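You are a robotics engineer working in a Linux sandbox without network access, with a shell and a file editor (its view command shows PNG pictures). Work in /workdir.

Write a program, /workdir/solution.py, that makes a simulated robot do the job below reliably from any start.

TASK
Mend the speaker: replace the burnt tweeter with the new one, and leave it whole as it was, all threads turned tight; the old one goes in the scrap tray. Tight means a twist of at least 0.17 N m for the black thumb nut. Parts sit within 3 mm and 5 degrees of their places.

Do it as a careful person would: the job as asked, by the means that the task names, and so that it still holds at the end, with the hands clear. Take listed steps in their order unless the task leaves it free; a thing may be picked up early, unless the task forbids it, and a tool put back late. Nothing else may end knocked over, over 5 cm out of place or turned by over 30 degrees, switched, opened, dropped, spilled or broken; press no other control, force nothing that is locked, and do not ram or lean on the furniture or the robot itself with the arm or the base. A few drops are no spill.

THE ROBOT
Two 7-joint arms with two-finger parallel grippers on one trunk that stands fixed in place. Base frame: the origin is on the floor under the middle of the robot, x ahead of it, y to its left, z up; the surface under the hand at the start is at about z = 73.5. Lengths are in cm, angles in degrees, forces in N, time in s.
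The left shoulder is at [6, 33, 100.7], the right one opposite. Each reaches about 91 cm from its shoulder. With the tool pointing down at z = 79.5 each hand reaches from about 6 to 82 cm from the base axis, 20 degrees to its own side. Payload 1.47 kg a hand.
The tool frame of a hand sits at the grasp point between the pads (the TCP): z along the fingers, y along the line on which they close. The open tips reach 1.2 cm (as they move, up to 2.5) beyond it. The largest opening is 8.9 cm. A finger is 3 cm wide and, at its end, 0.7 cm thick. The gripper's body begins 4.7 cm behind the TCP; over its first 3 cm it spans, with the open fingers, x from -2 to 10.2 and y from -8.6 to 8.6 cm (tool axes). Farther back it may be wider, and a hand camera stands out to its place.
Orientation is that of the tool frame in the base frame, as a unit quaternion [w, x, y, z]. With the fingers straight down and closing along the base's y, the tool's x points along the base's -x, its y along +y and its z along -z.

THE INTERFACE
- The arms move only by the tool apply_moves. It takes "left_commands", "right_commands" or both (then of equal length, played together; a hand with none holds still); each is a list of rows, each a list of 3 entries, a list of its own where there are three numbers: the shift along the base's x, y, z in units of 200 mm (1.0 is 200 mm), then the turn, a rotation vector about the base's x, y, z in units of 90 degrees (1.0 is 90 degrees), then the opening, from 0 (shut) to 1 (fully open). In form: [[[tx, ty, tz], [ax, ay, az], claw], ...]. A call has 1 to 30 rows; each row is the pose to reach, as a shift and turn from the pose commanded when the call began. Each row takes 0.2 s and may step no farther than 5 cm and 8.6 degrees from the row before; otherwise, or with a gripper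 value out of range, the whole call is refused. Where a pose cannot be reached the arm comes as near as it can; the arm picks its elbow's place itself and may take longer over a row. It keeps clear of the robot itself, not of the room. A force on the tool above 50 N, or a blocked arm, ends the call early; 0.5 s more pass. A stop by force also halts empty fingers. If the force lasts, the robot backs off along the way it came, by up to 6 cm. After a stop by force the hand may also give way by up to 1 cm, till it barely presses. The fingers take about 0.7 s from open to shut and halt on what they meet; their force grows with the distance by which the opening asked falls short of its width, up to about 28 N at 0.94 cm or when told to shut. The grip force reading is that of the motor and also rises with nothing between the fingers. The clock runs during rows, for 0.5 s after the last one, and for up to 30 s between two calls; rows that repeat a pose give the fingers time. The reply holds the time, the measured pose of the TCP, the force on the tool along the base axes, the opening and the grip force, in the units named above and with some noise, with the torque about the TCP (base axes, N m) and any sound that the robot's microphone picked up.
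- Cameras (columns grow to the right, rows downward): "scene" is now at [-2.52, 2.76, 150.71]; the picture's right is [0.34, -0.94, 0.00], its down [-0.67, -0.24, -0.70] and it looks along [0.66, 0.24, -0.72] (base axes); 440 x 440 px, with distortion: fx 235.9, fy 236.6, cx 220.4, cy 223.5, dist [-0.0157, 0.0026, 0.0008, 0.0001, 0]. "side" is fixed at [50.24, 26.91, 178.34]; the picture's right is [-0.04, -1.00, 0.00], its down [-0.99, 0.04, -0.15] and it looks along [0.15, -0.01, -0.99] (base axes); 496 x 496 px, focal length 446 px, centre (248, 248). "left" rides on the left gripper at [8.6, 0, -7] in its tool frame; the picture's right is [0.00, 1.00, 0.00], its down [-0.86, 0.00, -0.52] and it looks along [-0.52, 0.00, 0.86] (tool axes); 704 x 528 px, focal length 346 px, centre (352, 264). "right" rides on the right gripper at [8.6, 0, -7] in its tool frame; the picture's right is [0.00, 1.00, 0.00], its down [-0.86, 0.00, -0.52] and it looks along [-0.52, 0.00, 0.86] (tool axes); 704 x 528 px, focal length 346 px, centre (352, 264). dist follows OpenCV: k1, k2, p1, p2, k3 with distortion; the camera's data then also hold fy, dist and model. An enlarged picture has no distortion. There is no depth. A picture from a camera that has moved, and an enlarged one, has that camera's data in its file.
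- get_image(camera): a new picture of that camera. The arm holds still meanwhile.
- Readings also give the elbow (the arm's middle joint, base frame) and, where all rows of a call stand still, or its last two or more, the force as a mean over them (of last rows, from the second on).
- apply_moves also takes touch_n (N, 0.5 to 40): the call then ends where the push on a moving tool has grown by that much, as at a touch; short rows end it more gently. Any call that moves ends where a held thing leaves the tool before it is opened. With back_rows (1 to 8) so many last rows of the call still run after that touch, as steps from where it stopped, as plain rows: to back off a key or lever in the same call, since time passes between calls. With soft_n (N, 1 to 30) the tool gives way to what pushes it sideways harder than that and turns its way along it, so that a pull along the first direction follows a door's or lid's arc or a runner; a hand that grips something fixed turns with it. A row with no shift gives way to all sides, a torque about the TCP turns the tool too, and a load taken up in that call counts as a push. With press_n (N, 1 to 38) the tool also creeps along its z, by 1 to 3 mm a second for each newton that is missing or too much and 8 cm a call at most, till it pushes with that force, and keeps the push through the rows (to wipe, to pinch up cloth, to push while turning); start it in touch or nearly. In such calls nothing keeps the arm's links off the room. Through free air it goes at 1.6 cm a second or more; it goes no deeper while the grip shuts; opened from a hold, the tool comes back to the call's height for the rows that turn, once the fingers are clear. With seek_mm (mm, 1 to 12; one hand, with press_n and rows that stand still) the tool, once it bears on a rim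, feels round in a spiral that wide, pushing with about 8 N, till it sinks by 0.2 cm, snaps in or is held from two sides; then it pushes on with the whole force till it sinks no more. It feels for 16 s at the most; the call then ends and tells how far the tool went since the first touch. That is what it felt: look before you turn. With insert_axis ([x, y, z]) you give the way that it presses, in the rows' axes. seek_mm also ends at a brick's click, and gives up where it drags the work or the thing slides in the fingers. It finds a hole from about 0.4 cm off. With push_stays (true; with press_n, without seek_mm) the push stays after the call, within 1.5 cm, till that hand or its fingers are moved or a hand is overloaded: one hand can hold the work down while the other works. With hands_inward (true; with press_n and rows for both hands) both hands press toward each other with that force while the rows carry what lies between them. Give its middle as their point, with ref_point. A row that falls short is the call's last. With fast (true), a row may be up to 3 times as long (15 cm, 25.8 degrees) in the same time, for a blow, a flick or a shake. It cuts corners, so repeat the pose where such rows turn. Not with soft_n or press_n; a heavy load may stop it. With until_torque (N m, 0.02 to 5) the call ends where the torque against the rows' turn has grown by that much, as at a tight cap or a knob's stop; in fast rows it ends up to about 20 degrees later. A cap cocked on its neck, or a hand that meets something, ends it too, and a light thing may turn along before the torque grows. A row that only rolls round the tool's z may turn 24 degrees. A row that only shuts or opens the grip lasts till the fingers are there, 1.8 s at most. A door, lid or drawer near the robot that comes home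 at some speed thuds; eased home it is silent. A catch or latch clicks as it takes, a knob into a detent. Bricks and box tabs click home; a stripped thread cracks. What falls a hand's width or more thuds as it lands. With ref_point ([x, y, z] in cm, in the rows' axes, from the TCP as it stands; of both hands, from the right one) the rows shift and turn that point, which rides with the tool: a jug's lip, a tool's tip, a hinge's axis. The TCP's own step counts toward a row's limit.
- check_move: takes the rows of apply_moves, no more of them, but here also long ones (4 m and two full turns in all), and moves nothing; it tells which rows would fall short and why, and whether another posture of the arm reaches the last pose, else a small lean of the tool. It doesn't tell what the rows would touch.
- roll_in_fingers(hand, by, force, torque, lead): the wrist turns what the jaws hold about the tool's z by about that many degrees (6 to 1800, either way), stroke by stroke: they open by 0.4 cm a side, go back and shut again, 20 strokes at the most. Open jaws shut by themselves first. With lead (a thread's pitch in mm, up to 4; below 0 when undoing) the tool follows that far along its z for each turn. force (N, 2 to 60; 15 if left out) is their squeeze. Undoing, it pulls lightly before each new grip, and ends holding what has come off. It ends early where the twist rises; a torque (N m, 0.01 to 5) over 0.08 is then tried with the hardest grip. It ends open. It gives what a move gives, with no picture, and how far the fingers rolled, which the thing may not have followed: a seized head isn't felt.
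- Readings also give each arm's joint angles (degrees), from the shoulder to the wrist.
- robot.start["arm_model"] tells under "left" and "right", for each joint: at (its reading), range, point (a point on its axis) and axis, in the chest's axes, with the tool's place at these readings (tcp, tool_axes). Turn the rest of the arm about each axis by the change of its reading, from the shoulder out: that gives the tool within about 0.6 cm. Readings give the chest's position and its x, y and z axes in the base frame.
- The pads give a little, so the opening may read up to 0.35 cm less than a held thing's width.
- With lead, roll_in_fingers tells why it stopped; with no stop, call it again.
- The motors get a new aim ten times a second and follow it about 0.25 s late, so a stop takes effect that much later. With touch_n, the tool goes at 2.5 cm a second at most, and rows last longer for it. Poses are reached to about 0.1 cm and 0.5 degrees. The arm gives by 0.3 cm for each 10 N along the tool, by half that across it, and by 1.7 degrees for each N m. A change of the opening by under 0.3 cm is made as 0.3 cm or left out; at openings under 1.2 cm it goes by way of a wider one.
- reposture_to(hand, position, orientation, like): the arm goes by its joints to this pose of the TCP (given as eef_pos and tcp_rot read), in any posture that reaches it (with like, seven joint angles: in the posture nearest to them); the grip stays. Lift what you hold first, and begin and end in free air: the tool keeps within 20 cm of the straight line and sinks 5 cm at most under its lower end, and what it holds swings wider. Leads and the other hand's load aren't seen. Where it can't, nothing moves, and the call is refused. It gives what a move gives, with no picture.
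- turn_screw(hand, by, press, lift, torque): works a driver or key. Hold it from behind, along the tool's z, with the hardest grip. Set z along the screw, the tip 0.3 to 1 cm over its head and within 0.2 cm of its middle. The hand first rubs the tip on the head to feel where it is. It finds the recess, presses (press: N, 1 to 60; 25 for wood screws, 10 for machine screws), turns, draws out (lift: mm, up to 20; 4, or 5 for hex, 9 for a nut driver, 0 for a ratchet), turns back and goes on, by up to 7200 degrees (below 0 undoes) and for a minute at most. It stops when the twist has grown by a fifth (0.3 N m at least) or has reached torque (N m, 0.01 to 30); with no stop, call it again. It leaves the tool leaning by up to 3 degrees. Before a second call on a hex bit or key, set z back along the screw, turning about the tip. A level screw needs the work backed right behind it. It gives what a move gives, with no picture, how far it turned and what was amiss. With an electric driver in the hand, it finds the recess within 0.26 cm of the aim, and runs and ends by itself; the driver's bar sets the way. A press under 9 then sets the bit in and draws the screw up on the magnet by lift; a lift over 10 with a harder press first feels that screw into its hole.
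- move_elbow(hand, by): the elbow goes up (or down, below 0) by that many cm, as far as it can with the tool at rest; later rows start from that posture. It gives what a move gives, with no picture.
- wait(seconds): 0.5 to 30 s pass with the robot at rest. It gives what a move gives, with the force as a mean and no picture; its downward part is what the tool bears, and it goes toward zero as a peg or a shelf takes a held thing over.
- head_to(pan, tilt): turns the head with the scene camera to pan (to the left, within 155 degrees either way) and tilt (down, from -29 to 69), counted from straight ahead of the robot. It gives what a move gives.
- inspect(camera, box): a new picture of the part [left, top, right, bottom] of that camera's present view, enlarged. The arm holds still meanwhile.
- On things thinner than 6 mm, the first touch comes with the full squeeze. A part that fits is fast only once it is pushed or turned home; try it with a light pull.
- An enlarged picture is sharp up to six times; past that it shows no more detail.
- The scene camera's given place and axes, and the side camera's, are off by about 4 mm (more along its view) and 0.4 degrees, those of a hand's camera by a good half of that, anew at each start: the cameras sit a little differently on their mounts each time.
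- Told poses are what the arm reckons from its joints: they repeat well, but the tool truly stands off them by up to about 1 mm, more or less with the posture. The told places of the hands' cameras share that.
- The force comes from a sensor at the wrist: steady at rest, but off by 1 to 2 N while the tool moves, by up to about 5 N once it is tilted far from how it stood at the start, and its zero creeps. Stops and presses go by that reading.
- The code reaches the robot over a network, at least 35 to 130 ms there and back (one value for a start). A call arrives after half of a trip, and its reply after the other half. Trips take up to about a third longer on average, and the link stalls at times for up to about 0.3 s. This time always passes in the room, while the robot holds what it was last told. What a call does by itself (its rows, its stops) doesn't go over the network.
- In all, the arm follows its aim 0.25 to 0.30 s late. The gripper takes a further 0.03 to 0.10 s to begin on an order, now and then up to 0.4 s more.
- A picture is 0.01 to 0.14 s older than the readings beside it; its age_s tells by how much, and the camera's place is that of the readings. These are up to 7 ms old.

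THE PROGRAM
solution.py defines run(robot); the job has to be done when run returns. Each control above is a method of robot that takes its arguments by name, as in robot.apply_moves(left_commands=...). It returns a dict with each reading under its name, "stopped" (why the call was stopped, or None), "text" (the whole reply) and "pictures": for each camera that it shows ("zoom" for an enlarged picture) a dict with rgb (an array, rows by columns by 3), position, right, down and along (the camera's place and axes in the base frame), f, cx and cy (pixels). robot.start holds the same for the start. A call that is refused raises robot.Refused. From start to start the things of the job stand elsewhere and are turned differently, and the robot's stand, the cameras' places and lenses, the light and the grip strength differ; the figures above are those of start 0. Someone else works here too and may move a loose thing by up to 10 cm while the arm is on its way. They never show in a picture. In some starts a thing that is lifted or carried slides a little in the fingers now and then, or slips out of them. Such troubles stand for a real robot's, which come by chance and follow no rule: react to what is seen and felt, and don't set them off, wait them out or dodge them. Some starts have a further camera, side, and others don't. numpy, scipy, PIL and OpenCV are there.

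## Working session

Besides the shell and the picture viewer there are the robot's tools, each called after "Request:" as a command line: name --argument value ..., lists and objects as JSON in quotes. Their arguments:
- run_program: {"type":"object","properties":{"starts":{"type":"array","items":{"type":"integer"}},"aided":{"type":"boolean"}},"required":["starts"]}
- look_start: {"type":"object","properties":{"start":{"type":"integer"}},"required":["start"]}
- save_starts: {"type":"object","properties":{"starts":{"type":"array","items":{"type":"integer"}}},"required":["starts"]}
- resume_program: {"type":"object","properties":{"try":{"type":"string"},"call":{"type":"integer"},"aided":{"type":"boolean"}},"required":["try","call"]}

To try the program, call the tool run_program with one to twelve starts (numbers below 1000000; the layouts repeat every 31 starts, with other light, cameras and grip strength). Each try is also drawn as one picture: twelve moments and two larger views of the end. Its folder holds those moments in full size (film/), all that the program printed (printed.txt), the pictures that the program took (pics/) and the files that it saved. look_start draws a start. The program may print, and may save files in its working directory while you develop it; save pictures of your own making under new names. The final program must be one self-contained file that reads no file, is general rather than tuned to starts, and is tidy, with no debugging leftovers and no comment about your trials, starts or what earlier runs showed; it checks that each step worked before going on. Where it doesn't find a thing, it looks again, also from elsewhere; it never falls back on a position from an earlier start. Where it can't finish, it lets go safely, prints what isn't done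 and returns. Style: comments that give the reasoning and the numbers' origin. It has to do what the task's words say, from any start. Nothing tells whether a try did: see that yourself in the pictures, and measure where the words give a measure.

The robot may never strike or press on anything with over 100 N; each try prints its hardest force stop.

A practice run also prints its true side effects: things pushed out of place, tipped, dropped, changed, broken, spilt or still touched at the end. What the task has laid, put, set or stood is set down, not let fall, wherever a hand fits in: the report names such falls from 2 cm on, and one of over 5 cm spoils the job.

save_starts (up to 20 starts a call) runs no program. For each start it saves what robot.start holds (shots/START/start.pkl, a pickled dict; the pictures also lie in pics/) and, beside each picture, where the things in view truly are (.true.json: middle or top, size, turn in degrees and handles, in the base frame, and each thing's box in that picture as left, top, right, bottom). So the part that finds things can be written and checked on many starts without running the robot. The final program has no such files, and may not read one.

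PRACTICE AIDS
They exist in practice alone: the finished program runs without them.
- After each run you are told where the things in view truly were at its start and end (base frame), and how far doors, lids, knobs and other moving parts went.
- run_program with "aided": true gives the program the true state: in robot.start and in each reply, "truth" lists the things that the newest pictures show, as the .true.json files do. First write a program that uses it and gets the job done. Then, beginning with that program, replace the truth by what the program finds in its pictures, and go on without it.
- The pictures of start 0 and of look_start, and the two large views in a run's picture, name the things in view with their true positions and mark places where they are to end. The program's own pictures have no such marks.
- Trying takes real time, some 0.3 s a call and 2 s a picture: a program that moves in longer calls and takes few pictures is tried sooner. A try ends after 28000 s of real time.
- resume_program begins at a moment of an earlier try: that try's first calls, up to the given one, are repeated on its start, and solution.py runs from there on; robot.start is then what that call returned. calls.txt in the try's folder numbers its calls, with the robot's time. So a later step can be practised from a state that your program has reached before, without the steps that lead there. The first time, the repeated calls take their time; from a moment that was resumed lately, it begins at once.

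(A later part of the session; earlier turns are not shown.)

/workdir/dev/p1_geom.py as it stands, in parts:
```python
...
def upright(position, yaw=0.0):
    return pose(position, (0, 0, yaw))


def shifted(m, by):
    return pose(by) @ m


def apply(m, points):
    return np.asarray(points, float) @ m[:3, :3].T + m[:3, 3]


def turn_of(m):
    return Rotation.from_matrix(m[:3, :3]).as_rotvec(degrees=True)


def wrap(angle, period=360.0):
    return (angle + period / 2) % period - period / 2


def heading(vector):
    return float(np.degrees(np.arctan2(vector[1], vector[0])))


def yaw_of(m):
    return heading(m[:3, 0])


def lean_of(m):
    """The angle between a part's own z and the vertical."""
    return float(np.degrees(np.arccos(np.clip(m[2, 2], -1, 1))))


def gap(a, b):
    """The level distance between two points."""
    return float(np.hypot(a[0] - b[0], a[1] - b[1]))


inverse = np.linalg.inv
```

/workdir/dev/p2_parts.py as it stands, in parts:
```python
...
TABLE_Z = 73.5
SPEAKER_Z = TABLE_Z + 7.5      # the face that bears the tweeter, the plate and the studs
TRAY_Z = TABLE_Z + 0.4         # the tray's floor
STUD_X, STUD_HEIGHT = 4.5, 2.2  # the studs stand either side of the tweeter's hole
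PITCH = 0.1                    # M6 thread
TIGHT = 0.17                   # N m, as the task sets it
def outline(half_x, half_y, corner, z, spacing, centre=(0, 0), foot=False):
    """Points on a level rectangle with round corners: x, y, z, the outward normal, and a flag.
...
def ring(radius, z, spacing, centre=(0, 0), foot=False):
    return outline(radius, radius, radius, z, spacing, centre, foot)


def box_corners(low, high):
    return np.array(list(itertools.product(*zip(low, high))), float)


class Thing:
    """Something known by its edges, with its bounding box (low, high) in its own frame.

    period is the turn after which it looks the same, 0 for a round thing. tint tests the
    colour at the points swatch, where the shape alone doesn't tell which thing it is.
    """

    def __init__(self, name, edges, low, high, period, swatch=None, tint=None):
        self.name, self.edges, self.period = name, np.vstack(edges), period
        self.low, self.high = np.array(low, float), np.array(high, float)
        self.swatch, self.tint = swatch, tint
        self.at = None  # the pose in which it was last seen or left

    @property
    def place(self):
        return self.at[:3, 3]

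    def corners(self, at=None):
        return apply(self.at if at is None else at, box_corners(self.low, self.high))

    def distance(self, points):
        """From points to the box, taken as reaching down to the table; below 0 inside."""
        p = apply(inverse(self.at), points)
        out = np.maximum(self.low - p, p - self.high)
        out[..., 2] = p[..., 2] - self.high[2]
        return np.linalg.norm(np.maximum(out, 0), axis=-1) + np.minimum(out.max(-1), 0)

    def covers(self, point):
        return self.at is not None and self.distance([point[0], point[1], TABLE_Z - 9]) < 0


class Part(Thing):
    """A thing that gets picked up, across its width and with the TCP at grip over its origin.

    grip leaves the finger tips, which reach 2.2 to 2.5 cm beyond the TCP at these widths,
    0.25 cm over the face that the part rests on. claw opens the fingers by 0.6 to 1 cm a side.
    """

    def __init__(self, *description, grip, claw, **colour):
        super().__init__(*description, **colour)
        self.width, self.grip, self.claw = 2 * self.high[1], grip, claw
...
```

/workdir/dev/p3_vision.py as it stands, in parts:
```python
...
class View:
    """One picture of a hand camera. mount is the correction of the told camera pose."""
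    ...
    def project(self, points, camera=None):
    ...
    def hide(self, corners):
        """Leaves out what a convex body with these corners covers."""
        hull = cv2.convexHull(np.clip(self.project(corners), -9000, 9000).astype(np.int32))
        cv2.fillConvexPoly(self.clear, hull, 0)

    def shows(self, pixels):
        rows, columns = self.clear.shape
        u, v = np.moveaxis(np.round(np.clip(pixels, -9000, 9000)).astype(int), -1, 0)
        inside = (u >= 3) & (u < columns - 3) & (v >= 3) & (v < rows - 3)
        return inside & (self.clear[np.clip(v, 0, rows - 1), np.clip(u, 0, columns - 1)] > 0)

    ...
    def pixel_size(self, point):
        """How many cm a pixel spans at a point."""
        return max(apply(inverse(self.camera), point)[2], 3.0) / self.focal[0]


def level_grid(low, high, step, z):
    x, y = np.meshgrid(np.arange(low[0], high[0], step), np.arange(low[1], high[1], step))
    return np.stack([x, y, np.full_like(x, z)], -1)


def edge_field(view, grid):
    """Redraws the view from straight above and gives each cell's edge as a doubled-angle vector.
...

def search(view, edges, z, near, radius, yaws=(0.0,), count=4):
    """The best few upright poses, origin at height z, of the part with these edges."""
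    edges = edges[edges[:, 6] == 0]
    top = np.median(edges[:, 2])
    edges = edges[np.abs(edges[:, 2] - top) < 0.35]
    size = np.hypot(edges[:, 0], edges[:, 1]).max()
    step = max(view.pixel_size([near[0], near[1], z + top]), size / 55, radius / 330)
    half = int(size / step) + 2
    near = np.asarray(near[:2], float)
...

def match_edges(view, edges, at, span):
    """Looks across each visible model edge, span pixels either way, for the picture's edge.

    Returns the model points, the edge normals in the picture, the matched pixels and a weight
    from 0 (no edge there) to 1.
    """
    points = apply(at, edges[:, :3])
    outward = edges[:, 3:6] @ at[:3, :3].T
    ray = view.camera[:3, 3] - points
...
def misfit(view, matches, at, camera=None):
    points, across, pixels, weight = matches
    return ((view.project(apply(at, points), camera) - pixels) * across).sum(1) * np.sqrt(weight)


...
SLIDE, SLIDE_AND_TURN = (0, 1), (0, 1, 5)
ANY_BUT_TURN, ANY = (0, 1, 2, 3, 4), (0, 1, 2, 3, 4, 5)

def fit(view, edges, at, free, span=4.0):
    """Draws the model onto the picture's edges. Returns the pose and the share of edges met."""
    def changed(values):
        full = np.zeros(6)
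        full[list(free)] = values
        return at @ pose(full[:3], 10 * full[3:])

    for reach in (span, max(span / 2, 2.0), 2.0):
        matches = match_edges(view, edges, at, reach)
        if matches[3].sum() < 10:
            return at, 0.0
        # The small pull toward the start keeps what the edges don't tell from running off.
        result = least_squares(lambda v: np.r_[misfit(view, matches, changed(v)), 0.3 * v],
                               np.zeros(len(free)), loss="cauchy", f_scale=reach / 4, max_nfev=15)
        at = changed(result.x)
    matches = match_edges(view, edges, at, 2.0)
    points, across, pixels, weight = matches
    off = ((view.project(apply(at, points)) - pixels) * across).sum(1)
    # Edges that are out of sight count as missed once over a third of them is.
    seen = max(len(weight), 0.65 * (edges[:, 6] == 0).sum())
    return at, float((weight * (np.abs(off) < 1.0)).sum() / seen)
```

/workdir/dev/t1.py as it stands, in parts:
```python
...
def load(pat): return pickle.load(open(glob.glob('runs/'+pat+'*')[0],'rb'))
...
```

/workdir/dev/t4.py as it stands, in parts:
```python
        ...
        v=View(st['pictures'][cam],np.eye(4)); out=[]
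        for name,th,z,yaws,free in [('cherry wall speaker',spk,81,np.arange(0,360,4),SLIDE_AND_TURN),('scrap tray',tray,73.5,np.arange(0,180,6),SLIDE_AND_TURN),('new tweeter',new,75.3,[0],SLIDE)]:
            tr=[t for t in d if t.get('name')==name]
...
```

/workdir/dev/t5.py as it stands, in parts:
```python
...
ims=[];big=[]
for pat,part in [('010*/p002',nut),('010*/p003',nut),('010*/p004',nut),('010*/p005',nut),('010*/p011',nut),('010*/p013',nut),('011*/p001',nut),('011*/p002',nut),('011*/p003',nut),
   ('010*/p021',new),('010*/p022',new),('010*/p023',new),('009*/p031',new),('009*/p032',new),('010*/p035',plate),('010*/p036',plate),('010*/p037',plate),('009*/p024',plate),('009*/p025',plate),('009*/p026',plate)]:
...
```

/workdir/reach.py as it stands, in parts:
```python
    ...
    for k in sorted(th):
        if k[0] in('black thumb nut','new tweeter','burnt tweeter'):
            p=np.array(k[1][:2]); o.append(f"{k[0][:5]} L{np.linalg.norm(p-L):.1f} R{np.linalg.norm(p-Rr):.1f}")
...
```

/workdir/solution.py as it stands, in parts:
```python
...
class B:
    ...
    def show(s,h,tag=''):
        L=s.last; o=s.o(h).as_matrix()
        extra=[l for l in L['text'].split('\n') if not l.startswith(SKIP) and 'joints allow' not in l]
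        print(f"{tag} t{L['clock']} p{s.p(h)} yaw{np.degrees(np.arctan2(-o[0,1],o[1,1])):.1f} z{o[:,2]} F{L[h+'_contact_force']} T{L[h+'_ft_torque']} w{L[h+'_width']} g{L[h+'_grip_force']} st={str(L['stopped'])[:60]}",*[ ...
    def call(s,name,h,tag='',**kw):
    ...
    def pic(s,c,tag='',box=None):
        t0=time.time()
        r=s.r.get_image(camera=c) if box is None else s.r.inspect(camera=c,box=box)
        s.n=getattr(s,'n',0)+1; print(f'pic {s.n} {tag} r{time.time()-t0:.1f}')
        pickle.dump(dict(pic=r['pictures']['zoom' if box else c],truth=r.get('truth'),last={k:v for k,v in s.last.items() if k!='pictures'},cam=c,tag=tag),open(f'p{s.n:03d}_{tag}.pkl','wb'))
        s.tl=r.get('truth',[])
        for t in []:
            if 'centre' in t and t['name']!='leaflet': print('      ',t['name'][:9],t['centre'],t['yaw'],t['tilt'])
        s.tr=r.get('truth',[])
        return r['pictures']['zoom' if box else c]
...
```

View /workdir/pics/b.png

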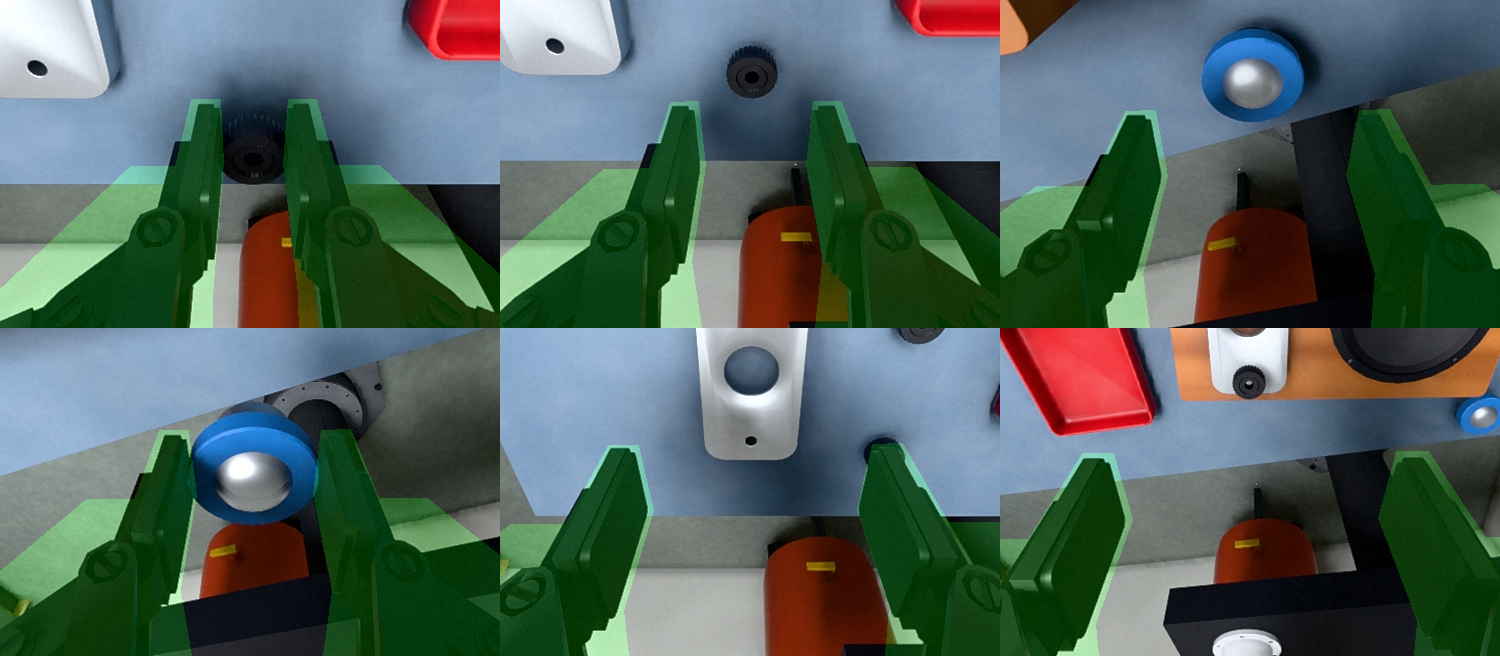

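```bash
cd /workdir; python - <<'E'
import pickle,glob,numpy as np
for p in ['010*/p004','010*/p005']:
    d=pickle.load(open(glob.glob('runs/'+p+'*')[0],'rb')); print({k:v for k,v in d['pic'].items() if k!='rgb'},d['pic']['rgb'].shape)
s=open('dev/p2_parts.py').read()
a=s.index('class Thing:'); 
s=s[:a]+'''class Thing:
    """Something known by its edges and by the boxes (low, high) that it fills in its own frame.

    period is the turn after which it looks the same, 0 for a round thing. tint tests the
    colour at the points swatch, where the shape alone doesn't tell which thing it is.
    """

    def __init__(self, name, edges, boxes, period, swatch=None, tint=None):
        self.name, self.edges, self.boxes = name, np.vstack(edges), np.array(boxes, float)
        self.low, self.high = self.boxes[0]
        self.period, self.swatch, self.tint = period, swatch, tint
        self.at = None  # the pose in which it was last seen or left

    @property
    def place(self):
        return self.at[:3, 3]

    def corners(self, at):
        return apply(at, box_corners(self.low, self.high))

    def distance(self, points):
        """From each point to the nearest box; below 0 inside."""
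        p = apply(inverse(self.at), points)[..., None, :]
        out = np.maximum(self.boxes[:, 0] - p, p - self.boxes[:, 1])
        return (np.linalg.norm(np.maximum(out, 0), axis=-1) + np.minimum(out.max(-1), 0)).min(-1)

    def level_distance(self, points):
        """The same as seen from above, to the first and main box."""
        p = np.array(points, float)
        p[..., 2] = self.place[2]
        p = apply(inverse(self.at), p)[..., :2]
        out = np.maximum(self.low[:2] - p, p - self.high[:2])
        return np.linalg.norm(np.maximum(out, 0), axis=-1) + np.minimum(out.max(-1), 0)

    def covers(self, point):
        return self.at is not None and self.level_distance(point) < 0


class Part(Thing):
    """A thing that gets picked up across its width, with the TCP at grip over its origin.

    grip leaves the finger tips, which reach 2.2 to 2.5 cm beyond the TCP at these widths,
    0.25 cm over the face that the part rests on. claw opens the fingers by 0.7 to 1 cm a side.
    """

    def __init__(self, *description, grip, claw, **colour):
        super().__init__(*description, **colour)
        self.width, self.grip, self.claw = 2 * self.high[1], grip, claw


def make_speaker():
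    """The origin is the middle of the tweeter's hole; x runs along the studs."""
    edges = [outline(7.5, 12.5, 0.6, 0, 0.5, (0, -6.8)), ring(6.0, 0.15, 0.5, (0, -11.8))]
    studs = [[(x - 0.3, -0.3, 0), (x + 0.3, 0.3, STUD_HEIGHT)] for x in (-STUD_X, STUD_X)]
    return Thing("speaker", edges, [[(-7.5, -19.3, -7.5), (7.5, 5.7, 0)], *studs], 360)


def make_tray():
    walls = [[(x - 0.2, -5.5, 0), (x + 0.2, 5.5, 2.5)] for x in (-6.3, 6.3)]
    walls += [[(-6.5, y - 0.2, 0), (6.5, y + 0.2, 2.5)] for y in (-5.3, 5.3)]
    return Thing("scrap tray", [outline(6.35, 5.35, 0.95, 2.45, 0.4)],
                 [[(-6.5, -5.5, 0), (6.5, 5.5, 0.4)], *walls], 180,
                 swatch=ring(4.0, 1.5, 1.0)[:, :3],
                 tint=lambda red, green, blue: red > 1.4 * max(green, blue))


def make_plate():
    edges = [outline(5.99, 2.78, 1.2, 1.4, 0.3), ring(1.5, 1.07, 0.3),
             ring(0.365, 1.39, 0.2, (STUD_X, 0)), ring(0.365, 1.39, 0.2, (-STUD_X, 0))]
    return Part("face plate", edges, [[(-6, -2.8, 0), (6, 2.8, 1.4)]], 180, grip=2.45, claw=0.85)


def make_nut(name):
    edges = [ring(1.13, 1.39, 0.12), ring(0.755, 1.38, 0.12), ring(0.33, 1.28, 0.1)]
    return Part(name, edges, [[(-1.2, -1.2, 0), (1.2, 1.2, 1.4)]], 0, grip=2.75, claw=0.44)


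def make_tweeter(name, tint):
    """The origin is under the flange; the magnet hangs 1.8 cm below it."""
    edges = [ring(2.29, 0.88, 0.2), ring(1.345, 1.0, 0.2), ring(2.29, 0.06, 0.3, foot=True)]
    return Part(name, edges, [[(-2.3, -2.3, -1.8), (2.3, 2.3, 1.4)]], 0, grip=2.55, claw=0.72,
                swatch=ring(1.85, 1.0, 0.5)[:, :3], tint=tint)


'''
open('dev/p2_parts.py','w').write(s)

s=open('dev/p3_vision.py').read()
a=s.index('def search('); b=s.index('def match_edges(')
s=s[:a]+'''def search(view, thing, z, near, radius, yaws=(0.0,), count=3):
    """The best few upright poses of the thing, origin at height z, within radius of near."""
    edges = thing.edges[thing.edges[:, 6] == 0]
    top = np.median(edges[:, 2])
    edges = edges[np.abs(edges[:, 2] - top) < 0.3]
    size = np.hypot(edges[:, 0], edges[:, 1]).max()
    step = max(view.pixel_size([near[0], near[1], z + top]), size / 55, radius / 400)
    half = int(size / step) + 2
    near = np.asarray(near[:2], float)
    border = radius + (half + 1) * step
    grid = level_grid(near - border, near + border, step, z + top)
    field = edge_field(view, grid)
    best = best_yaw = None
    for yaw in yaws:
        turned = upright((0, 0, 0), yaw)
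        cells = np.round(apply(turned, edges[:, :3])[:, :2] / step).astype(int) + half
        angle = 2 * np.arctan2(*apply(turned, edges[:, 3:6])[:, 1::-1].T)
        pattern = np.zeros((2 * half + 1, 2 * half + 1, 2), np.float32)
        np.add.at(pattern, (cells[:, 1], cells[:, 0]), np.c_[np.cos(angle), np.sin(angle)])
        score = cv2.matchTemplate(field, pattern / len(edges), cv2.TM_CCORR)
        if best is None:
            best, best_yaw = score, np.full(score.shape, float(yaw))
        else:
            best_yaw[score > best] = yaw
            best = np.maximum(best, score)
    found = []
    for _ in range(40):
        _, score, _, (column, row) = cv2.minMaxLoc(best)
        if score < 0.1 or len(found) == count:
            break
        cv2.circle(best, (column, row), max(2, int(0.25 * size / step)), -1.0, -1)
        x, y, _ = grid[row + half, column + half]
        at = upright((x, y, z), best_yaw[row, column])
        if has_its_colour(view, thing, at):
            found.append(at)
    return found


def has_its_colour(view, thing, at):
    if thing.tint is None:
        return True
    colour = view.colour(apply(at, thing.swatch))
    return colour is not None and thing.tint(*colour)


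'''+s[b:]
a=s.index('def fit(')
s=s[:a]+'''def fit(view, edges, at, free, span=4.0):
    """Draws the model onto the picture's edges.

    Returns the pose, the share of its visible edge points that lie on an edge, and their number.
    """
    def changed(values):
        full = np.zeros(6)
        full[list(free)] = values
        return at @ pose(full[:3], 10 * full[3:])

    for reach in (span, max(span / 2, 2.0), 2.0):
        matches = match_edges(view, edges, at, reach)
        if matches[3].sum() < 10:
            return at, 0.0, 0.0
        # The small pull toward the start keeps what the edges don't tell from running off.
        result = least_squares(lambda v: np.r_[misfit(view, matches, changed(v)), 0.3 * v],
                               np.zeros(len(free)), loss="cauchy", f_scale=reach / 4, max_nfev=15)
        at = changed(result.x)
    points, across, pixels, weight = match_edges(view, edges, at, 2.0)
    off = ((view.project(apply(at, points)) - pixels) * across).sum(1)
    met = float((weight * (np.abs(off) < 1.0)).sum())
    # Under 70 points are too few to tell a thing by, so those lacking count as missed.
    return at, met / max(len(weight), 70), met


def calibrate(views, edges, poses):
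    """The correction of the camera's told pose that makes the views agree on one still thing.

    poses are that thing's poses as fitted in each view. Taken with the wrist turned to different
    sides, the views show the mounting error as a disagreement. Returns the correction, the
    thing's pose and the median misfit in pixels.
    """
    def unpack(v):
        return pose(v[:3], v[3:6]), upright(first[:3, 3] + v[6:9], yaw_of(first) + v[9])

    def errors(v):
        mount, at = unpack(v)
        fits = [misfit(view, m, at, view.told @ mount) for view, m in zip(views, matches)]
        # The views can't tell a lower camera from a higher thing, so its height is held.
        return np.concatenate([*fits, v * [2, 2, 2, 2, 2, 2, 0, 0, 10, 0]])

    first = upright((*poses[0][:2, 3], SPEAKER_Z), yaw_of(poses[0]))
    values = np.zeros(10)
    for loss in ("soft_l1", "cauchy", "cauchy"):
        matches = [match_edges(view, edges, at, 2.5) for view, at in zip(views, poses)]
        result = least_squares(errors, values, loss=loss, f_scale=0.5)
        values = result.x
        mount, at = unpack(values)
        poses = [at] * len(views)
        for view in views:
            view.camera = view.told @ mount
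    return mount, at, float(np.median(np.abs(result.fun)))


class Table:
    """A map of where the table top was seen to be bare."""

    STEP = 0.5

    def __init__(self):
        self.grid = level_grid((35, -60), (105, 100), self.STEP, TABLE_Z)
        self.bare = np.zeros(self.grid.shape[:2], bool)

    def update(self, view, speaker):
        """Bare is what is even and coloured like most of the ground round the speaker."""
        pixels = view.project(self.grid)
        ray = view.camera[:3, 3] - self.grid
        shown = view.shows(pixels) & (np.hypot(ray[..., 0], ray[..., 1]) < 1.2 * ray[..., 2])
        sample = shown & self.bare
        if sample.sum() < 200:
            sample = shown & (np.abs(speaker.level_distance(self.grid) - 9) < 6)
        if sample.sum() < 200:
            return
        shade = np.log(view.sample(view.tone, pixels))
        steep = np.hypot(*np.gradient(shade, axis=(0, 1))).max(-1)
        shade -= np.median(shade[sample], 0)
        light = shade.mean(-1)
        cast = np.linalg.norm(shade - light[..., None], axis=-1)
        like = (cast < 0.08) & (np.abs(light) < 0.3) & (steep < 0.06)
        self.bare[shown] = like[shown]

    def room(self):
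        """For each cell, how far the nearest one is that is not known to be bare."""
        return cv2.distanceTransform(self.bare.astype(np.uint8), cv2.DIST_L2, 5) * self.STEP

    def room_at(self, point):
        column, row = np.round((point[:2] - self.grid[0, 0, :2]) / self.STEP).astype(int)
        return self.room()[row, column]


'''
open('dev/p3_vision.py','w').write(s)
E
cat > dev/p4_arm.py <<'E'
# ----------------------------------------------------------------------------------------------
# Moving
# ----------------------------------------------------------------------------------------------

# From the arm's model: the wrist's centre lies 24.7 cm behind the TCP and 7.6 cm aside, and at
# most 64.9 cm from the shoulder. Short of that by 0.7 cm the arm still follows well.
WRIST_BACK, WRIST_ASIDE, LONGEST_STRETCH = 24.7, 7.6, 64.2
FULL_OPENING = 8.88
CAMERA = np.array([8.6, 0, -7])  # in the tool frame
STILL = (0, 0, 0)


class Setback(Exception):
    """Something didn't go as planned; the step is then begun anew from what is seen."""


def hand_pose(position, facing, tilt=0.0):
    """Fingers down, the camera on the side facing; tilt swings the fingers toward that side."""
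    return upright(position, facing) @ pose(turn=(180, 0, 0)) @ pose(turn=(0, tilt, 0))


def tip_length(width):
    """How far the finger tips reach beyond the TCP; they swing on links, so it varies."""
    return np.interp(width, [0, 2.4, 4.4, 6.2, FULL_OPENING], [2.41, 2.51, 2.36, 2.06, 1.22])


def finger_hulls(width):
    """The corners of each finger's blade and of its links, in the tool frame."""
    tip, inner = tip_length(width), width / 2
    hulls = []
    for side in (-1, 1):
        hulls.append(box_corners((-1.55, side * inner, tip - 4.6), (1.55, side * (inner + 1), tip)))
        hulls.append(np.vstack([
            box_corners((-1.8, side * (inner + 0.3), tip - 3), (1.8, side * (inner + 1.4), -4.7)),
            box_corners((-2, side * max(inner - 1.2, 1), -4.7), (2, side * (inner + 3.8), -4.7))]))
    return hulls


def hand_points(width):
    """Points all over the underside of the fingers and of the gripper's body."""
    tip, inner = tip_length(width), width / 2
    profile = [(0, tip), (0.7, tip), (0.9, tip - 1.5), (1.4, tip - 3), (2.6, -3), (3.8, -4.5)]
    fingers = [(x, side * (inner + y), z) for x in np.linspace(-1.5, 1.5, 5)
               for side in (-1, 1) for y, z in profile]
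    body = level_grid((-2, -8.6), (10.3, 8.7), 1.22, -4.7).reshape(-1, 3)
    return np.vstack([fingers, body])


class Arm:
    """One arm, moved to poses in the base frame.

    Rows count from the commanded pose, which isn't told, so it is tracked here as aim.
    """

    def __init__(self, robot, side):
        self.robot, self.side = robot, side
        self.shoulder = np.array([6, 33 if side == "left" else -33, 100.7])
        self.reading = robot.start
        self.aim, self.rests = self.pose, 0
        self.claw = 1.0
        self.mount = np.eye(4)
        self.load = self.held = None  # the part in the fingers, and its pose in the tool frame

    def __getitem__(self, quantity):
        return self.reading[f"{self.side}_{quantity}"]

    @property
    def pose(self):
        w, *xyz = self["tcp_rot"]
        return pose(self["eef_pos"], Rotation.from_quat([*xyz, w]).as_rotvec(degrees=True))

    def bearing(self, point):
        """The facing at which the wrist's last joint is in the middle of its range."""
        return heading(np.subtract(point[:2], self.shoulder[:2]))

    def twist(self, hand):
        return wrap(yaw_of(hand) - self.bearing(hand[:3, 3]))

    def reaches(self, hand):
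        to_wrist = apply(hand, (0, 0, -WRIST_BACK)) - self.shoulder
        along = to_wrist @ hand[:3, 2]
        aside = np.linalg.norm(to_wrist - along * hand[:3, 2])
        return np.hypot(along, aside - WRIST_ASIDE) <= LONGEST_STRETCH

    def within_reach(self, hand):
        """The pose, drawn toward the shoulder as far as it has to be."""
        inward = upright(STILL, self.bearing(hand[:3, 3]))[:3, 0] * -0.2
        while not self.reaches(hand) and gap(hand[:3, 3], self.shoulder) > 30:
            hand = shifted(hand, inward)
        return hand

    def vantage(self, point, height):
        """A pose that has the camera that high over a point, with the fingers out of its way."""
        hand = hand_pose(STILL, self.bearing(point), 20)
        return self.within_reach(shifted(hand, np.add(point, (0, 0, height)) - apply(hand, CAMERA)))

    def unfold(self, hand):
        """Goes to the pose by the joints, elbow up and the wrist's joints in mid range."""
        x, y, z, w = Rotation.from_matrix(hand[:3, :3]).as_quat().tolist()
        swing = self.bearing(hand[:3, 3]) * (-1 if self.side == "left" else 1)
        self.reading = self.robot.reposture_to(
            hand=self.side, position=hand[:3, 3].tolist(), orientation=[w, x, y, z],
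            like=[swing, 10, 0, 80, 0, 70, 0])
        self.aim, self.rests = self.pose, 0

    def play(self, rows, **options):
        """Runs rows of (shift, turn, claw), counted from the aim. False if they were cut short."""
        commands = [[(np.array(shift) / 20).tolist(), (np.array(turn) / 90).tolist(), claw]
                    for shift, turn, claw in rows]
        self.reading = self.robot.apply_moves(**{f"{self.side}_commands": commands}, **options)
        shift, turn, self.claw = rows[-1]
        if self.reading["stopped"]:
            self.aim, self.rests = self.pose, 0
        else:
            self.aim = pose(self.aim[:3, 3] + shift, turn) @ shifted(self.aim, -self.aim[:3, 3])
        if self.load:
            self.load.at = self.pose @ self.held
            if self["width"] < 0.4 * self.load.width:
                lost, self.load = self.load, None
                raise Setback(f"the {lost.name} slipped out of the fingers")
        return not self.reading["stopped"]

    def follow(self, target, step, **options):
        """Goes straight to the target, step cm a row. False if it was stopped on the way."""
        start = self.aim
        # The wrist turns the way round that doesn't pass the ends of its range.
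        swing = self.twist(target) - self.twist(start)
        swing += wrap(self.bearing(target[:3, 3]) - self.bearing(start[:3, 3]))
        lean = turn_of(upright(STILL, -swing) @ target @ inverse(start))
        shift = target[:3, 3] - start[:3, 3]
        count = int(max(np.linalg.norm(shift) / step, (abs(swing) + np.linalg.norm(lean)) / 8)) + 1
        path = [pose(start[:3, 3] + t * shift, (0, 0, t * swing)) @ pose(turn=t * lean)
                @ shifted(start, -start[:3, 3]) for t in [*np.arange(1, count + 1) / count, 1.0]]
        for first in range(0, len(path), 22):  # 22 rows turn by less than half a turn
            rows = [(p[:3, 3] - self.aim[:3, 3], turn_of(p @ inverse(self.aim)), self.claw)
                    for p in path[first:first + 22]]
            if not self.play(rows, **options):
                return False
        return True

    def move(self, target, step=4.0):
        """A move through free air, after which the reading tells where the aim truly is."""
        for _ in range(3):
            if not self.follow(target, step):
                raise Setback(f"the {self.side} arm was stopped on its way")
            # The arm comes to rest up to 0.05 cm off its aim, so readings are averaged in.
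            error = self.pose @ inverse(self.aim)
            miss = self.pose[:3, 3] - self.aim[:3, 3]
            self.rests += 1
            share = 1.0 if np.linalg.norm(miss) > 0.4 else max(1 / self.rests, 0.25)
            self.aim = (pose(self.aim[:3, 3] + share * miss, share * turn_of(error))
                        @ shifted(self.aim, -self.aim[:3, 3]))
            if np.linalg.norm(miss) < 0.4:
                return
        raise Setback(f"the {self.side} arm doesn't get to where it should")

    def rise(self, by, step=2.0):
        self.move(self.within_reach(shifted(self.aim, (0, 0, by))), step)

    def set_claw(self, claw):
        self.play([(STILL, STILL, claw)])

    def release(self):
        part, self.load = self.load, None
        self.set_claw(part.claw)

    def look(self):
        return self.unblocked(View(self.robot.get_image(camera=self.side)["pictures"][self.side],
                                   self.mount))

    def look_closely(self, view, points):
        """An enlarged view of the points. It is exposed anew, which brings out black parts."""
        pixels = view.project(points)
        size = np.array(view.clear.shape[::-1])
        low = np.clip(pixels.min(0) - 20, 0, size - 60)
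        high = np.clip(pixels.max(0) + 20, low + 60, size)
        box = np.r_[low, high].astype(int).tolist()
        picture = self.robot.inspect(camera=self.side, box=box)["pictures"]["zoom"]
        # Twice the camera's own scale is sharp enough, and shrinking evens out the grain.
        return self.unblocked(View(picture, self.mount, max(1, picture["f"] / view.focal[0] / 2)))

    def unblocked(self, view):
        for hull in finger_hulls(self["width"]):
            view.hide(apply(self.pose, hull))
        return view


E
cat > dev/p5_job.py <<'E'
# ----------------------------------------------------------------------------------------------
# The work bench: finding, picking up and setting down
# ----------------------------------------------------------------------------------------------

CLEAR_Z = SPEAKER_Z + 3.8  # 1 cm over the nuts, which are the highest things in reach
SURE = 0.62  # share of edge points met; things in plain view get 0.8 or more, chance under 0.6
# Points over which a hand camera looks for things, and how high above the table.
LOOKOUTS = [("left", 66, 20, 52), ("left", 64, 52, 42), ("left", 64, -2, 40),
            ("right", 68, -18, 44), ("left", 72, 32, 32), ("right", 62, -35, 40)]


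class Bench:
    def __init__(self, robot):
        self.left, self.right = Arm(robot, "left"), Arm(robot, "right")
        self.table, self.speaker, self.tray = Table(), make_speaker(), make_tray()
        self.plate = make_plate()
        self.nuts = [make_nut("near nut"), make_nut("far nut")]
        self.burnt = make_tweeter("burnt tweeter", lambda red, green, blue: red > 0.95 * blue)
        self.new = make_tweeter("new tweeter", lambda red, green, blue: blue > 1.7 * red)
        self.parts = [self.plate, *self.nuts, self.burnt, self.new]

    def lying(self, *but):
        """The things whose place is known and that are in no hand."""
        but += (self.left.load, self.right.load)
        return [thing for thing in (self.speaker, self.tray, *self.parts)
                if thing.at is not None and thing not in but]

    def rest_height(self, thing, point):
        """The height of the thing's origin when it stands upright at that point."""
        if thing not in self.parts:
            return TABLE_Z - thing.low[2]
        if thing in self.nuts and self.plate in self.lying() and self.plate.covers(point):
            return self.plate.place[2] + self.plate.high[2]
        if thing in (self.burnt, self.new) and gap(point, self.speaker.place) < 0.6:
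            return SPEAKER_Z
        if self.speaker.covers(point):
            return SPEAKER_Z - thing.low[2]
        return (TRAY_Z if self.tray.covers(point) else TABLE_Z) - thing.low[2]

    def see(self, view, thing, near, radius):
        """Looks for the upright thing within radius of near, and notes its pose if it is there."""
        yaws = np.arange(0, max(thing.period, 1), 4)
        if thing.period and radius < 3:
            yaws = yaw_of(thing.at) + np.arange(-8, 9, 2)
        ground = level_grid(np.subtract(near[:2], radius), np.add(near[:2], radius + 0.01),
                            radius / 6, 0).reshape(-1, 3)
        ground = [*ground, *(other.place for other in self.lying()
                             if gap(other.place, near) < 1.5 * radius)]
        best, most = None, 0
        for z in {round(self.rest_height(thing, point), 1) for point in ground}:
            for guess in search(view, thing, z, near, radius, yaws):
                at, share, met = fit(view, thing.edges, guess,
                                     SLIDE_AND_TURN if thing.period else SLIDE)
                twin = thing in self.nuts and any(
                    gap(nut.place, at[:3, 3]) < 1.5 for nut in self.lying(thing) if nut in self.nuts)
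                if (share > SURE and met > most and not twin and has_its_colour(view, thing, at)
                        and abs(self.rest_height(thing, at[:3, 3]) - z) < 0.1):
                    best, most = at, met
        if best is None:
            return False
        if thing.at is not None and thing.period == 180:
            # Of its two like ends, take each to be the one that was there before.
            before = yaw_of(thing.at)
            best = upright(best[:3, 3], before + wrap(yaw_of(best) - before, 180))
        self.note(thing, best)
        return True

    def note(self, thing, at):
        if thing is self.speaker and thing.at is not None:
            for part in self.lying(thing):
                if part in self.parts and thing.covers(part.place):
                    part.at = at @ inverse(thing.at) @ part.at
        thing.at = at

    def see_again(self, view, thing):
        """Looks where the thing was, then as far round it as someone may have moved it."""
        return any(self.see(view, thing, thing.place, radius) for radius in (1.5, 13))

    def look_out(self, side, x, y, height):
        arm = self.left if side == "left" else self.right
        self.make_way_for(arm)
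        self.travel(arm, arm.vantage((x, y, TABLE_Z), height))
        return arm.look()

    def hunt(self, thing):
        """Looks for a thing that isn't where it was, first round there, then all over the table."""
        lookouts = list(LOOKOUTS)
        if thing.at is not None:
            x, y, _ = thing.place
            lookouts = [("left", x, y + aside, 30) for aside in (0, 10, -10)] + lookouts
        for side, x, y, height in lookouts:
            view = self.look_out(side, x, y, height)
            if thing is not self.speaker:
                self.see_again(view, self.speaker)
            if self.see(view, thing, (x, y), 0.8 * height):
                return
        raise Setback(f"the {thing.name} is nowhere to be seen")

    def make_way_for(self, arm):
        """Draws the other arm back to its own side."""
        other = self.right if arm is self.left else self.left
        away = hand_pose((44, 1.2 * other.shoulder[1], 106), 0, 10)
        if gap(other.aim[:3, 3], away[:3, 3]) > 3:
            self.travel(other, away)

    def travel(self, arm, target):
        """Goes up, across and down, so that the hand and its load pass over everything."""
        low = hand_points(arm["width"])
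        if arm.load:
            low = np.vstack([low, arm.load.corners(arm.held)])
        for end in (arm.aim, target):
            lack = CLEAR_Z - apply(end, low)[:, 2].min()
            if lack > 0.3 and gap(arm.aim[:3, 3], target[:3, 3]) > 1:
                arm.move(arm.within_reach(shifted(end, (0, 0, lack))), 3.0)
        arm.move(target, 3.0 if arm.load else 4.5)

    def crowding(self, hand, part):
        """Grows as the opened hand comes within 2 cm of other things; 100 or more if it touches."""
        points = apply(hand, hand_points(part.claw * FULL_OPENING))
        gaps = [thing.distance(points).min() for thing in self.lying(part)]
        gaps = np.array([*gaps, points[:, 2].min() - TABLE_Z])
        return (np.maximum(2 - gaps, 0) ** 2).sum() + 100 * (gaps < 0.1).sum()

    def choose_grip(self, part, at=None):
        """The arm and the hand's pose with the most room, and with no more tilt than reach asks."""
        at = part.at if at is None else at
        options = []
        for arm, tilt in itertools.product((self.left, self.right), range(0, 41, 10)):
            for turn in range(0, 360, part.period or 15):
                # The hand tilts about the middle of the pads' hold, 2.05 cm beyond the TCP.
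                hand = at @ hand_pose((0, 0, part.grip - 2.05), turn, tilt) @ pose((0, 0, -2.05))
                twist = abs(arm.twist(hand))
                if twist <= 100 and arm.reaches(shifted(hand, (0, 0, 2))):
                    cost = twist / 100 + tilt / 4 + 2 * (tilt > 0) + 6 * (arm is self.right)
                    options.append((cost + self.crowding(hand, part), arm, hand))
        if not options or min(option[0] for option in options) >= 100:
            raise Setback(f"no hand gets at the {part.name}")
        return min(options, key=lambda option: option[0])[1:]

    def approach(self, part):
        """Brings open fingers round the part, looking twice on the way, as it may be moved."""
        for _ in range(5):
            arm, grip = self.choose_grip(part)
            self.make_way_for(arm)
            arm.set_claw(part.claw)
            for back in (10, 3.5):
                self.travel(arm, arm.within_reach(grip @ pose((0, 0, -back))))
                view = arm.look()
                if self.speaker.covers(part.place):
                    self.see_again(view, self.speaker)
                before = grip @ pose((0, 0, 2.05))
                if not self.see_again(view, part):
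                    self.hunt(part)
                    break
                if gap(before[:3, 3], part.place) > 1.5:
                    break
                arm, grip = self.choose_grip(part)
            else:
                return arm, grip
        raise Setback(f"the {part.name} doesn't stay where it is seen")

    def close_on(self, arm, part, grip):
        arm.move(arm.within_reach(grip @ pose((0, 0, -3))))
        if not arm.follow(grip, 0.5, touch_n=6):
            raise Setback(f"the fingers met something on the way to the {part.name}")
        arm.set_claw(0.0)
        if not -0.45 < arm["width"] - part.width < 0.25:
            arm.set_claw(part.claw)
            raise Setback(f"the fingers didn't close on the {part.name}")

    def pick_up(self, part):
        """Returns the arm that then holds the part, lifted clear of what it stood on or in."""
        for arm in (self.left, self.right):
            if arm.load is part:
                return arm
        arm, grip = self.approach(part)
        self.close_on(arm, part, grip)
        arm.load, arm.held = part, inverse(arm.pose) @ part.at
        if not arm.follow(shifted(arm.aim, (0, 0, 2.6)), 0.5, touch_n=12):
            arm.follow(grip, 0.5)
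            arm.release()
            raise Setback(f"the {part.name} doesn't come free")
        return arm

    def check_hold(self, arm):
        """Measures how the part sits in the fingers. Returns a view of what lies round it."""
        part, view = arm.load, arm.look()
        expected = arm.pose @ arm.held
        close = arm.look_closely(view, part.corners(expected)) if part in self.nuts else view
        free = ANY if part.period else ANY_BUT_TURN
        starts = [expected] + [shifted(expected, at[:3, 3] - expected[:3, 3]) for at in search(
            close, part, expected[2, 3], expected[:3, 3], 1.5, [yaw_of(expected)], 2)]
        best, most = None, 0
        # Between two flat pads a part can slide, and turn about the line on which they close.
        for turn in (0, 12, -12, 25, -25):
            for start in starts:
                start = pose(start[:3, 3], turn * arm.pose[:3, 1]) @ shifted(start, -start[:3, 3])
                at, share, met = fit(close, part.edges, start, free, 6.0)
                if share > SURE and met > most:
                    best, most, sure = at, met, share > 0.75
            if best is not None and sure:
                break
        if best is None:
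            raise Setback(f"the {part.name} can't be made out in the fingers")
        part.at, arm.held = best, inverse(arm.pose) @ best
        view.hide(part.corners(best))
        return view

    def hand_for(self, arm, point, facing):
        """The hand's pose that has the held part upright at the point."""
        hand = inverse(arm.held)
        return upright(point, facing - yaw_of(hand)) @ hand

    def lower(self, arm, hand, above):
        """Lowers the part from above till it bears. Returns by how much it stays too high."""
        arm.move(shifted(hand, (0, 0, above)), 2.0)
        if arm.follow(shifted(hand, (0, 0, -0.7)), 0.15, touch_n=4):
            raise Setback(f"nothing bears the {arm.load.name}")
        return arm.pose[2, 3] - hand[2, 3]

    def free_spot(self, arm):
        """The hand's pose at the nearest bare place for its load that the left hand gets at."""
        part = arm.load
        size = np.hypot(*part.high[:2]) if part.period else part.high[0]
        room = self.table.room() - size
        for thing in self.lying(part):
            room = np.minimum(room, thing.level_distance(self.table.grid) - size)
        points, room = self.table.grid[room > 1], room[room > 1]
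        from_left = np.linalg.norm(points[:, :2] - self.left.shoulder[:2], axis=1)
        cost = (np.linalg.norm(points[:, :2] - part.place[:2], axis=1)
                + 8 * np.maximum(4.5 - room, 0) + 6 * np.maximum(from_left - 66, 0))
        for point in points[np.argsort(cost)] - (0, 0, part.low[2]):
            hand = self.hand_for(arm, point, arm.bearing(point))
            if arm.reaches(shifted(hand, (0, 0, 11))) and self.crowding(hand, part) < 3.5:
                return hand
        raise Setback(f"there is no bare place for the {part.name}")

    def set_aside(self, arm):
        """Stands the held part on the table, after seeing that the place is still bare."""
        part = arm.load
        for _ in range(4):
            hand = self.free_spot(arm)
            point = (hand @ arm.held)[:3, 3]
            self.travel(arm, shifted(hand, (0, 0, 9)))
            self.table.update(self.check_hold(arm), self.speaker)
            if self.table.room_at(point) > part.high[0] + 0.5:
                break
        hand = self.hand_for(arm, point, arm.bearing(point))
        arm.follow(shifted(hand, (0, 0, 1)), 0.5, touch_n=6)
        if self.lower(arm, hand, 0.8) > 0.6:
            raise Setback(f"something lies where the {part.name} was to go")
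        arm.release()
        part.at = upright(point, yaw_of(part.at))
        arm.rise(5)
        if not self.see(arm.look(), part, point, 2.5):
            raise Setback(f"the {part.name} doesn't stand where it was put")


# ----------------------------------------------------------------------------------------------
# The job
# ----------------------------------------------------------------------------------------------

STROKE = 240  # degrees a grip, half to either side of the middle of the wrist's range
NUT_SEAT = 1.4  # a nut's foot over the speaker's face when it bears on the plate
NUT_START = 2.0  # and when its thread just takes


class Repair(Bench):
    def __init__(self, robot):
        super().__init__(robot)
        self.home = None  # where the speaker stood, if it had to be drawn nearer
        self.threaded = set(self.nuts)

    def stud(self, nut, height):
        side = 1 if abs(wrap(yaw_of(self.speaker.at))) < 90 else -1
        side *= 1 if nut is self.nuts[1] else -1
        return apply(self.speaker.at, (side * STUD_X, 0, height))

    def survey(self):
        self.right.unfold(hand_pose((44, -39.6, 106), 0, 10))
        self.left.unfold(self.left.vantage((*LOOKOUTS[0][1:3], TABLE_Z), LOOKOUTS[0][3]))
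        for lookout in LOOKOUTS[:2]:
            view = self.look_out(*lookout)
            for thing in (self.speaker, self.tray, self.new):
                if thing.at is None and self.speaker.at is not None or thing is self.speaker:
                    self.see(view, thing, lookout[1:3], 42)
            if self.speaker.at is not None:
                self.table.update(view, self.speaker)
        for thing in (self.speaker, self.tray, self.new):
            if thing.at is None:
                self.hunt(thing)

    def study_speaker(self):
        """Calibrates the left camera on the speaker, and sees that the parts are on it."""
        arm, views, poses = self.left, [], []
        edges = np.vstack([self.speaker.edges, self.plate.edges])
        arm.set_claw(1.0)
        x, y, _ = self.speaker.place
        for twist, height in ((-90, 12), (0, 17), (90, 12), (0, 9)):
            hand = hand_pose((x, y, SPEAKER_Z + height), arm.bearing((x, y)) + twist)
            self.travel(arm, arm.within_reach(hand))
            view = arm.look()
            if not self.see_again(view, self.speaker):
                self.hunt(self.speaker)
                raise Setback("the speaker isn't where it was")
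            views.append(view)
            poses.append(fit(view, edges, self.speaker.at, ANY, 8.0)[0])
        mount, at, misfit_left = calibrate(views, edges, poses)
        if misfit_left > 0.5:
            raise Setback("the views of the speaker don't agree")
        arm.mount, self.speaker.at = mount, at
        self.plate.at, self.burnt.at = at, upright(at[:3, 3])
        for nut in self.nuts:
            nut.at = upright(self.stud(nut, NUT_SEAT))

    def slide_speaker(self, by):
        """Slides the speaker by its face plate, gripped 2 cm short of the middle for the reach."""
        arm = self.left
        near = (self.stud(self.nuts[0], 0) - self.speaker.place) / STUD_X
        grip = hand_pose(self.speaker.place + 2 * near + (0, 0, self.plate.grip), heading(-near))
        arm.set_claw(self.plate.claw)
        self.travel(arm, arm.within_reach(shifted(grip, (0, 0, 4))))
        before = self.speaker.at
        if not self.see_again(arm.look(), self.speaker):
            self.hunt(self.speaker)
        if gap(before[:3, 3], self.speaker.place) > 0.5:
            raise Setback("the speaker isn't where it was")
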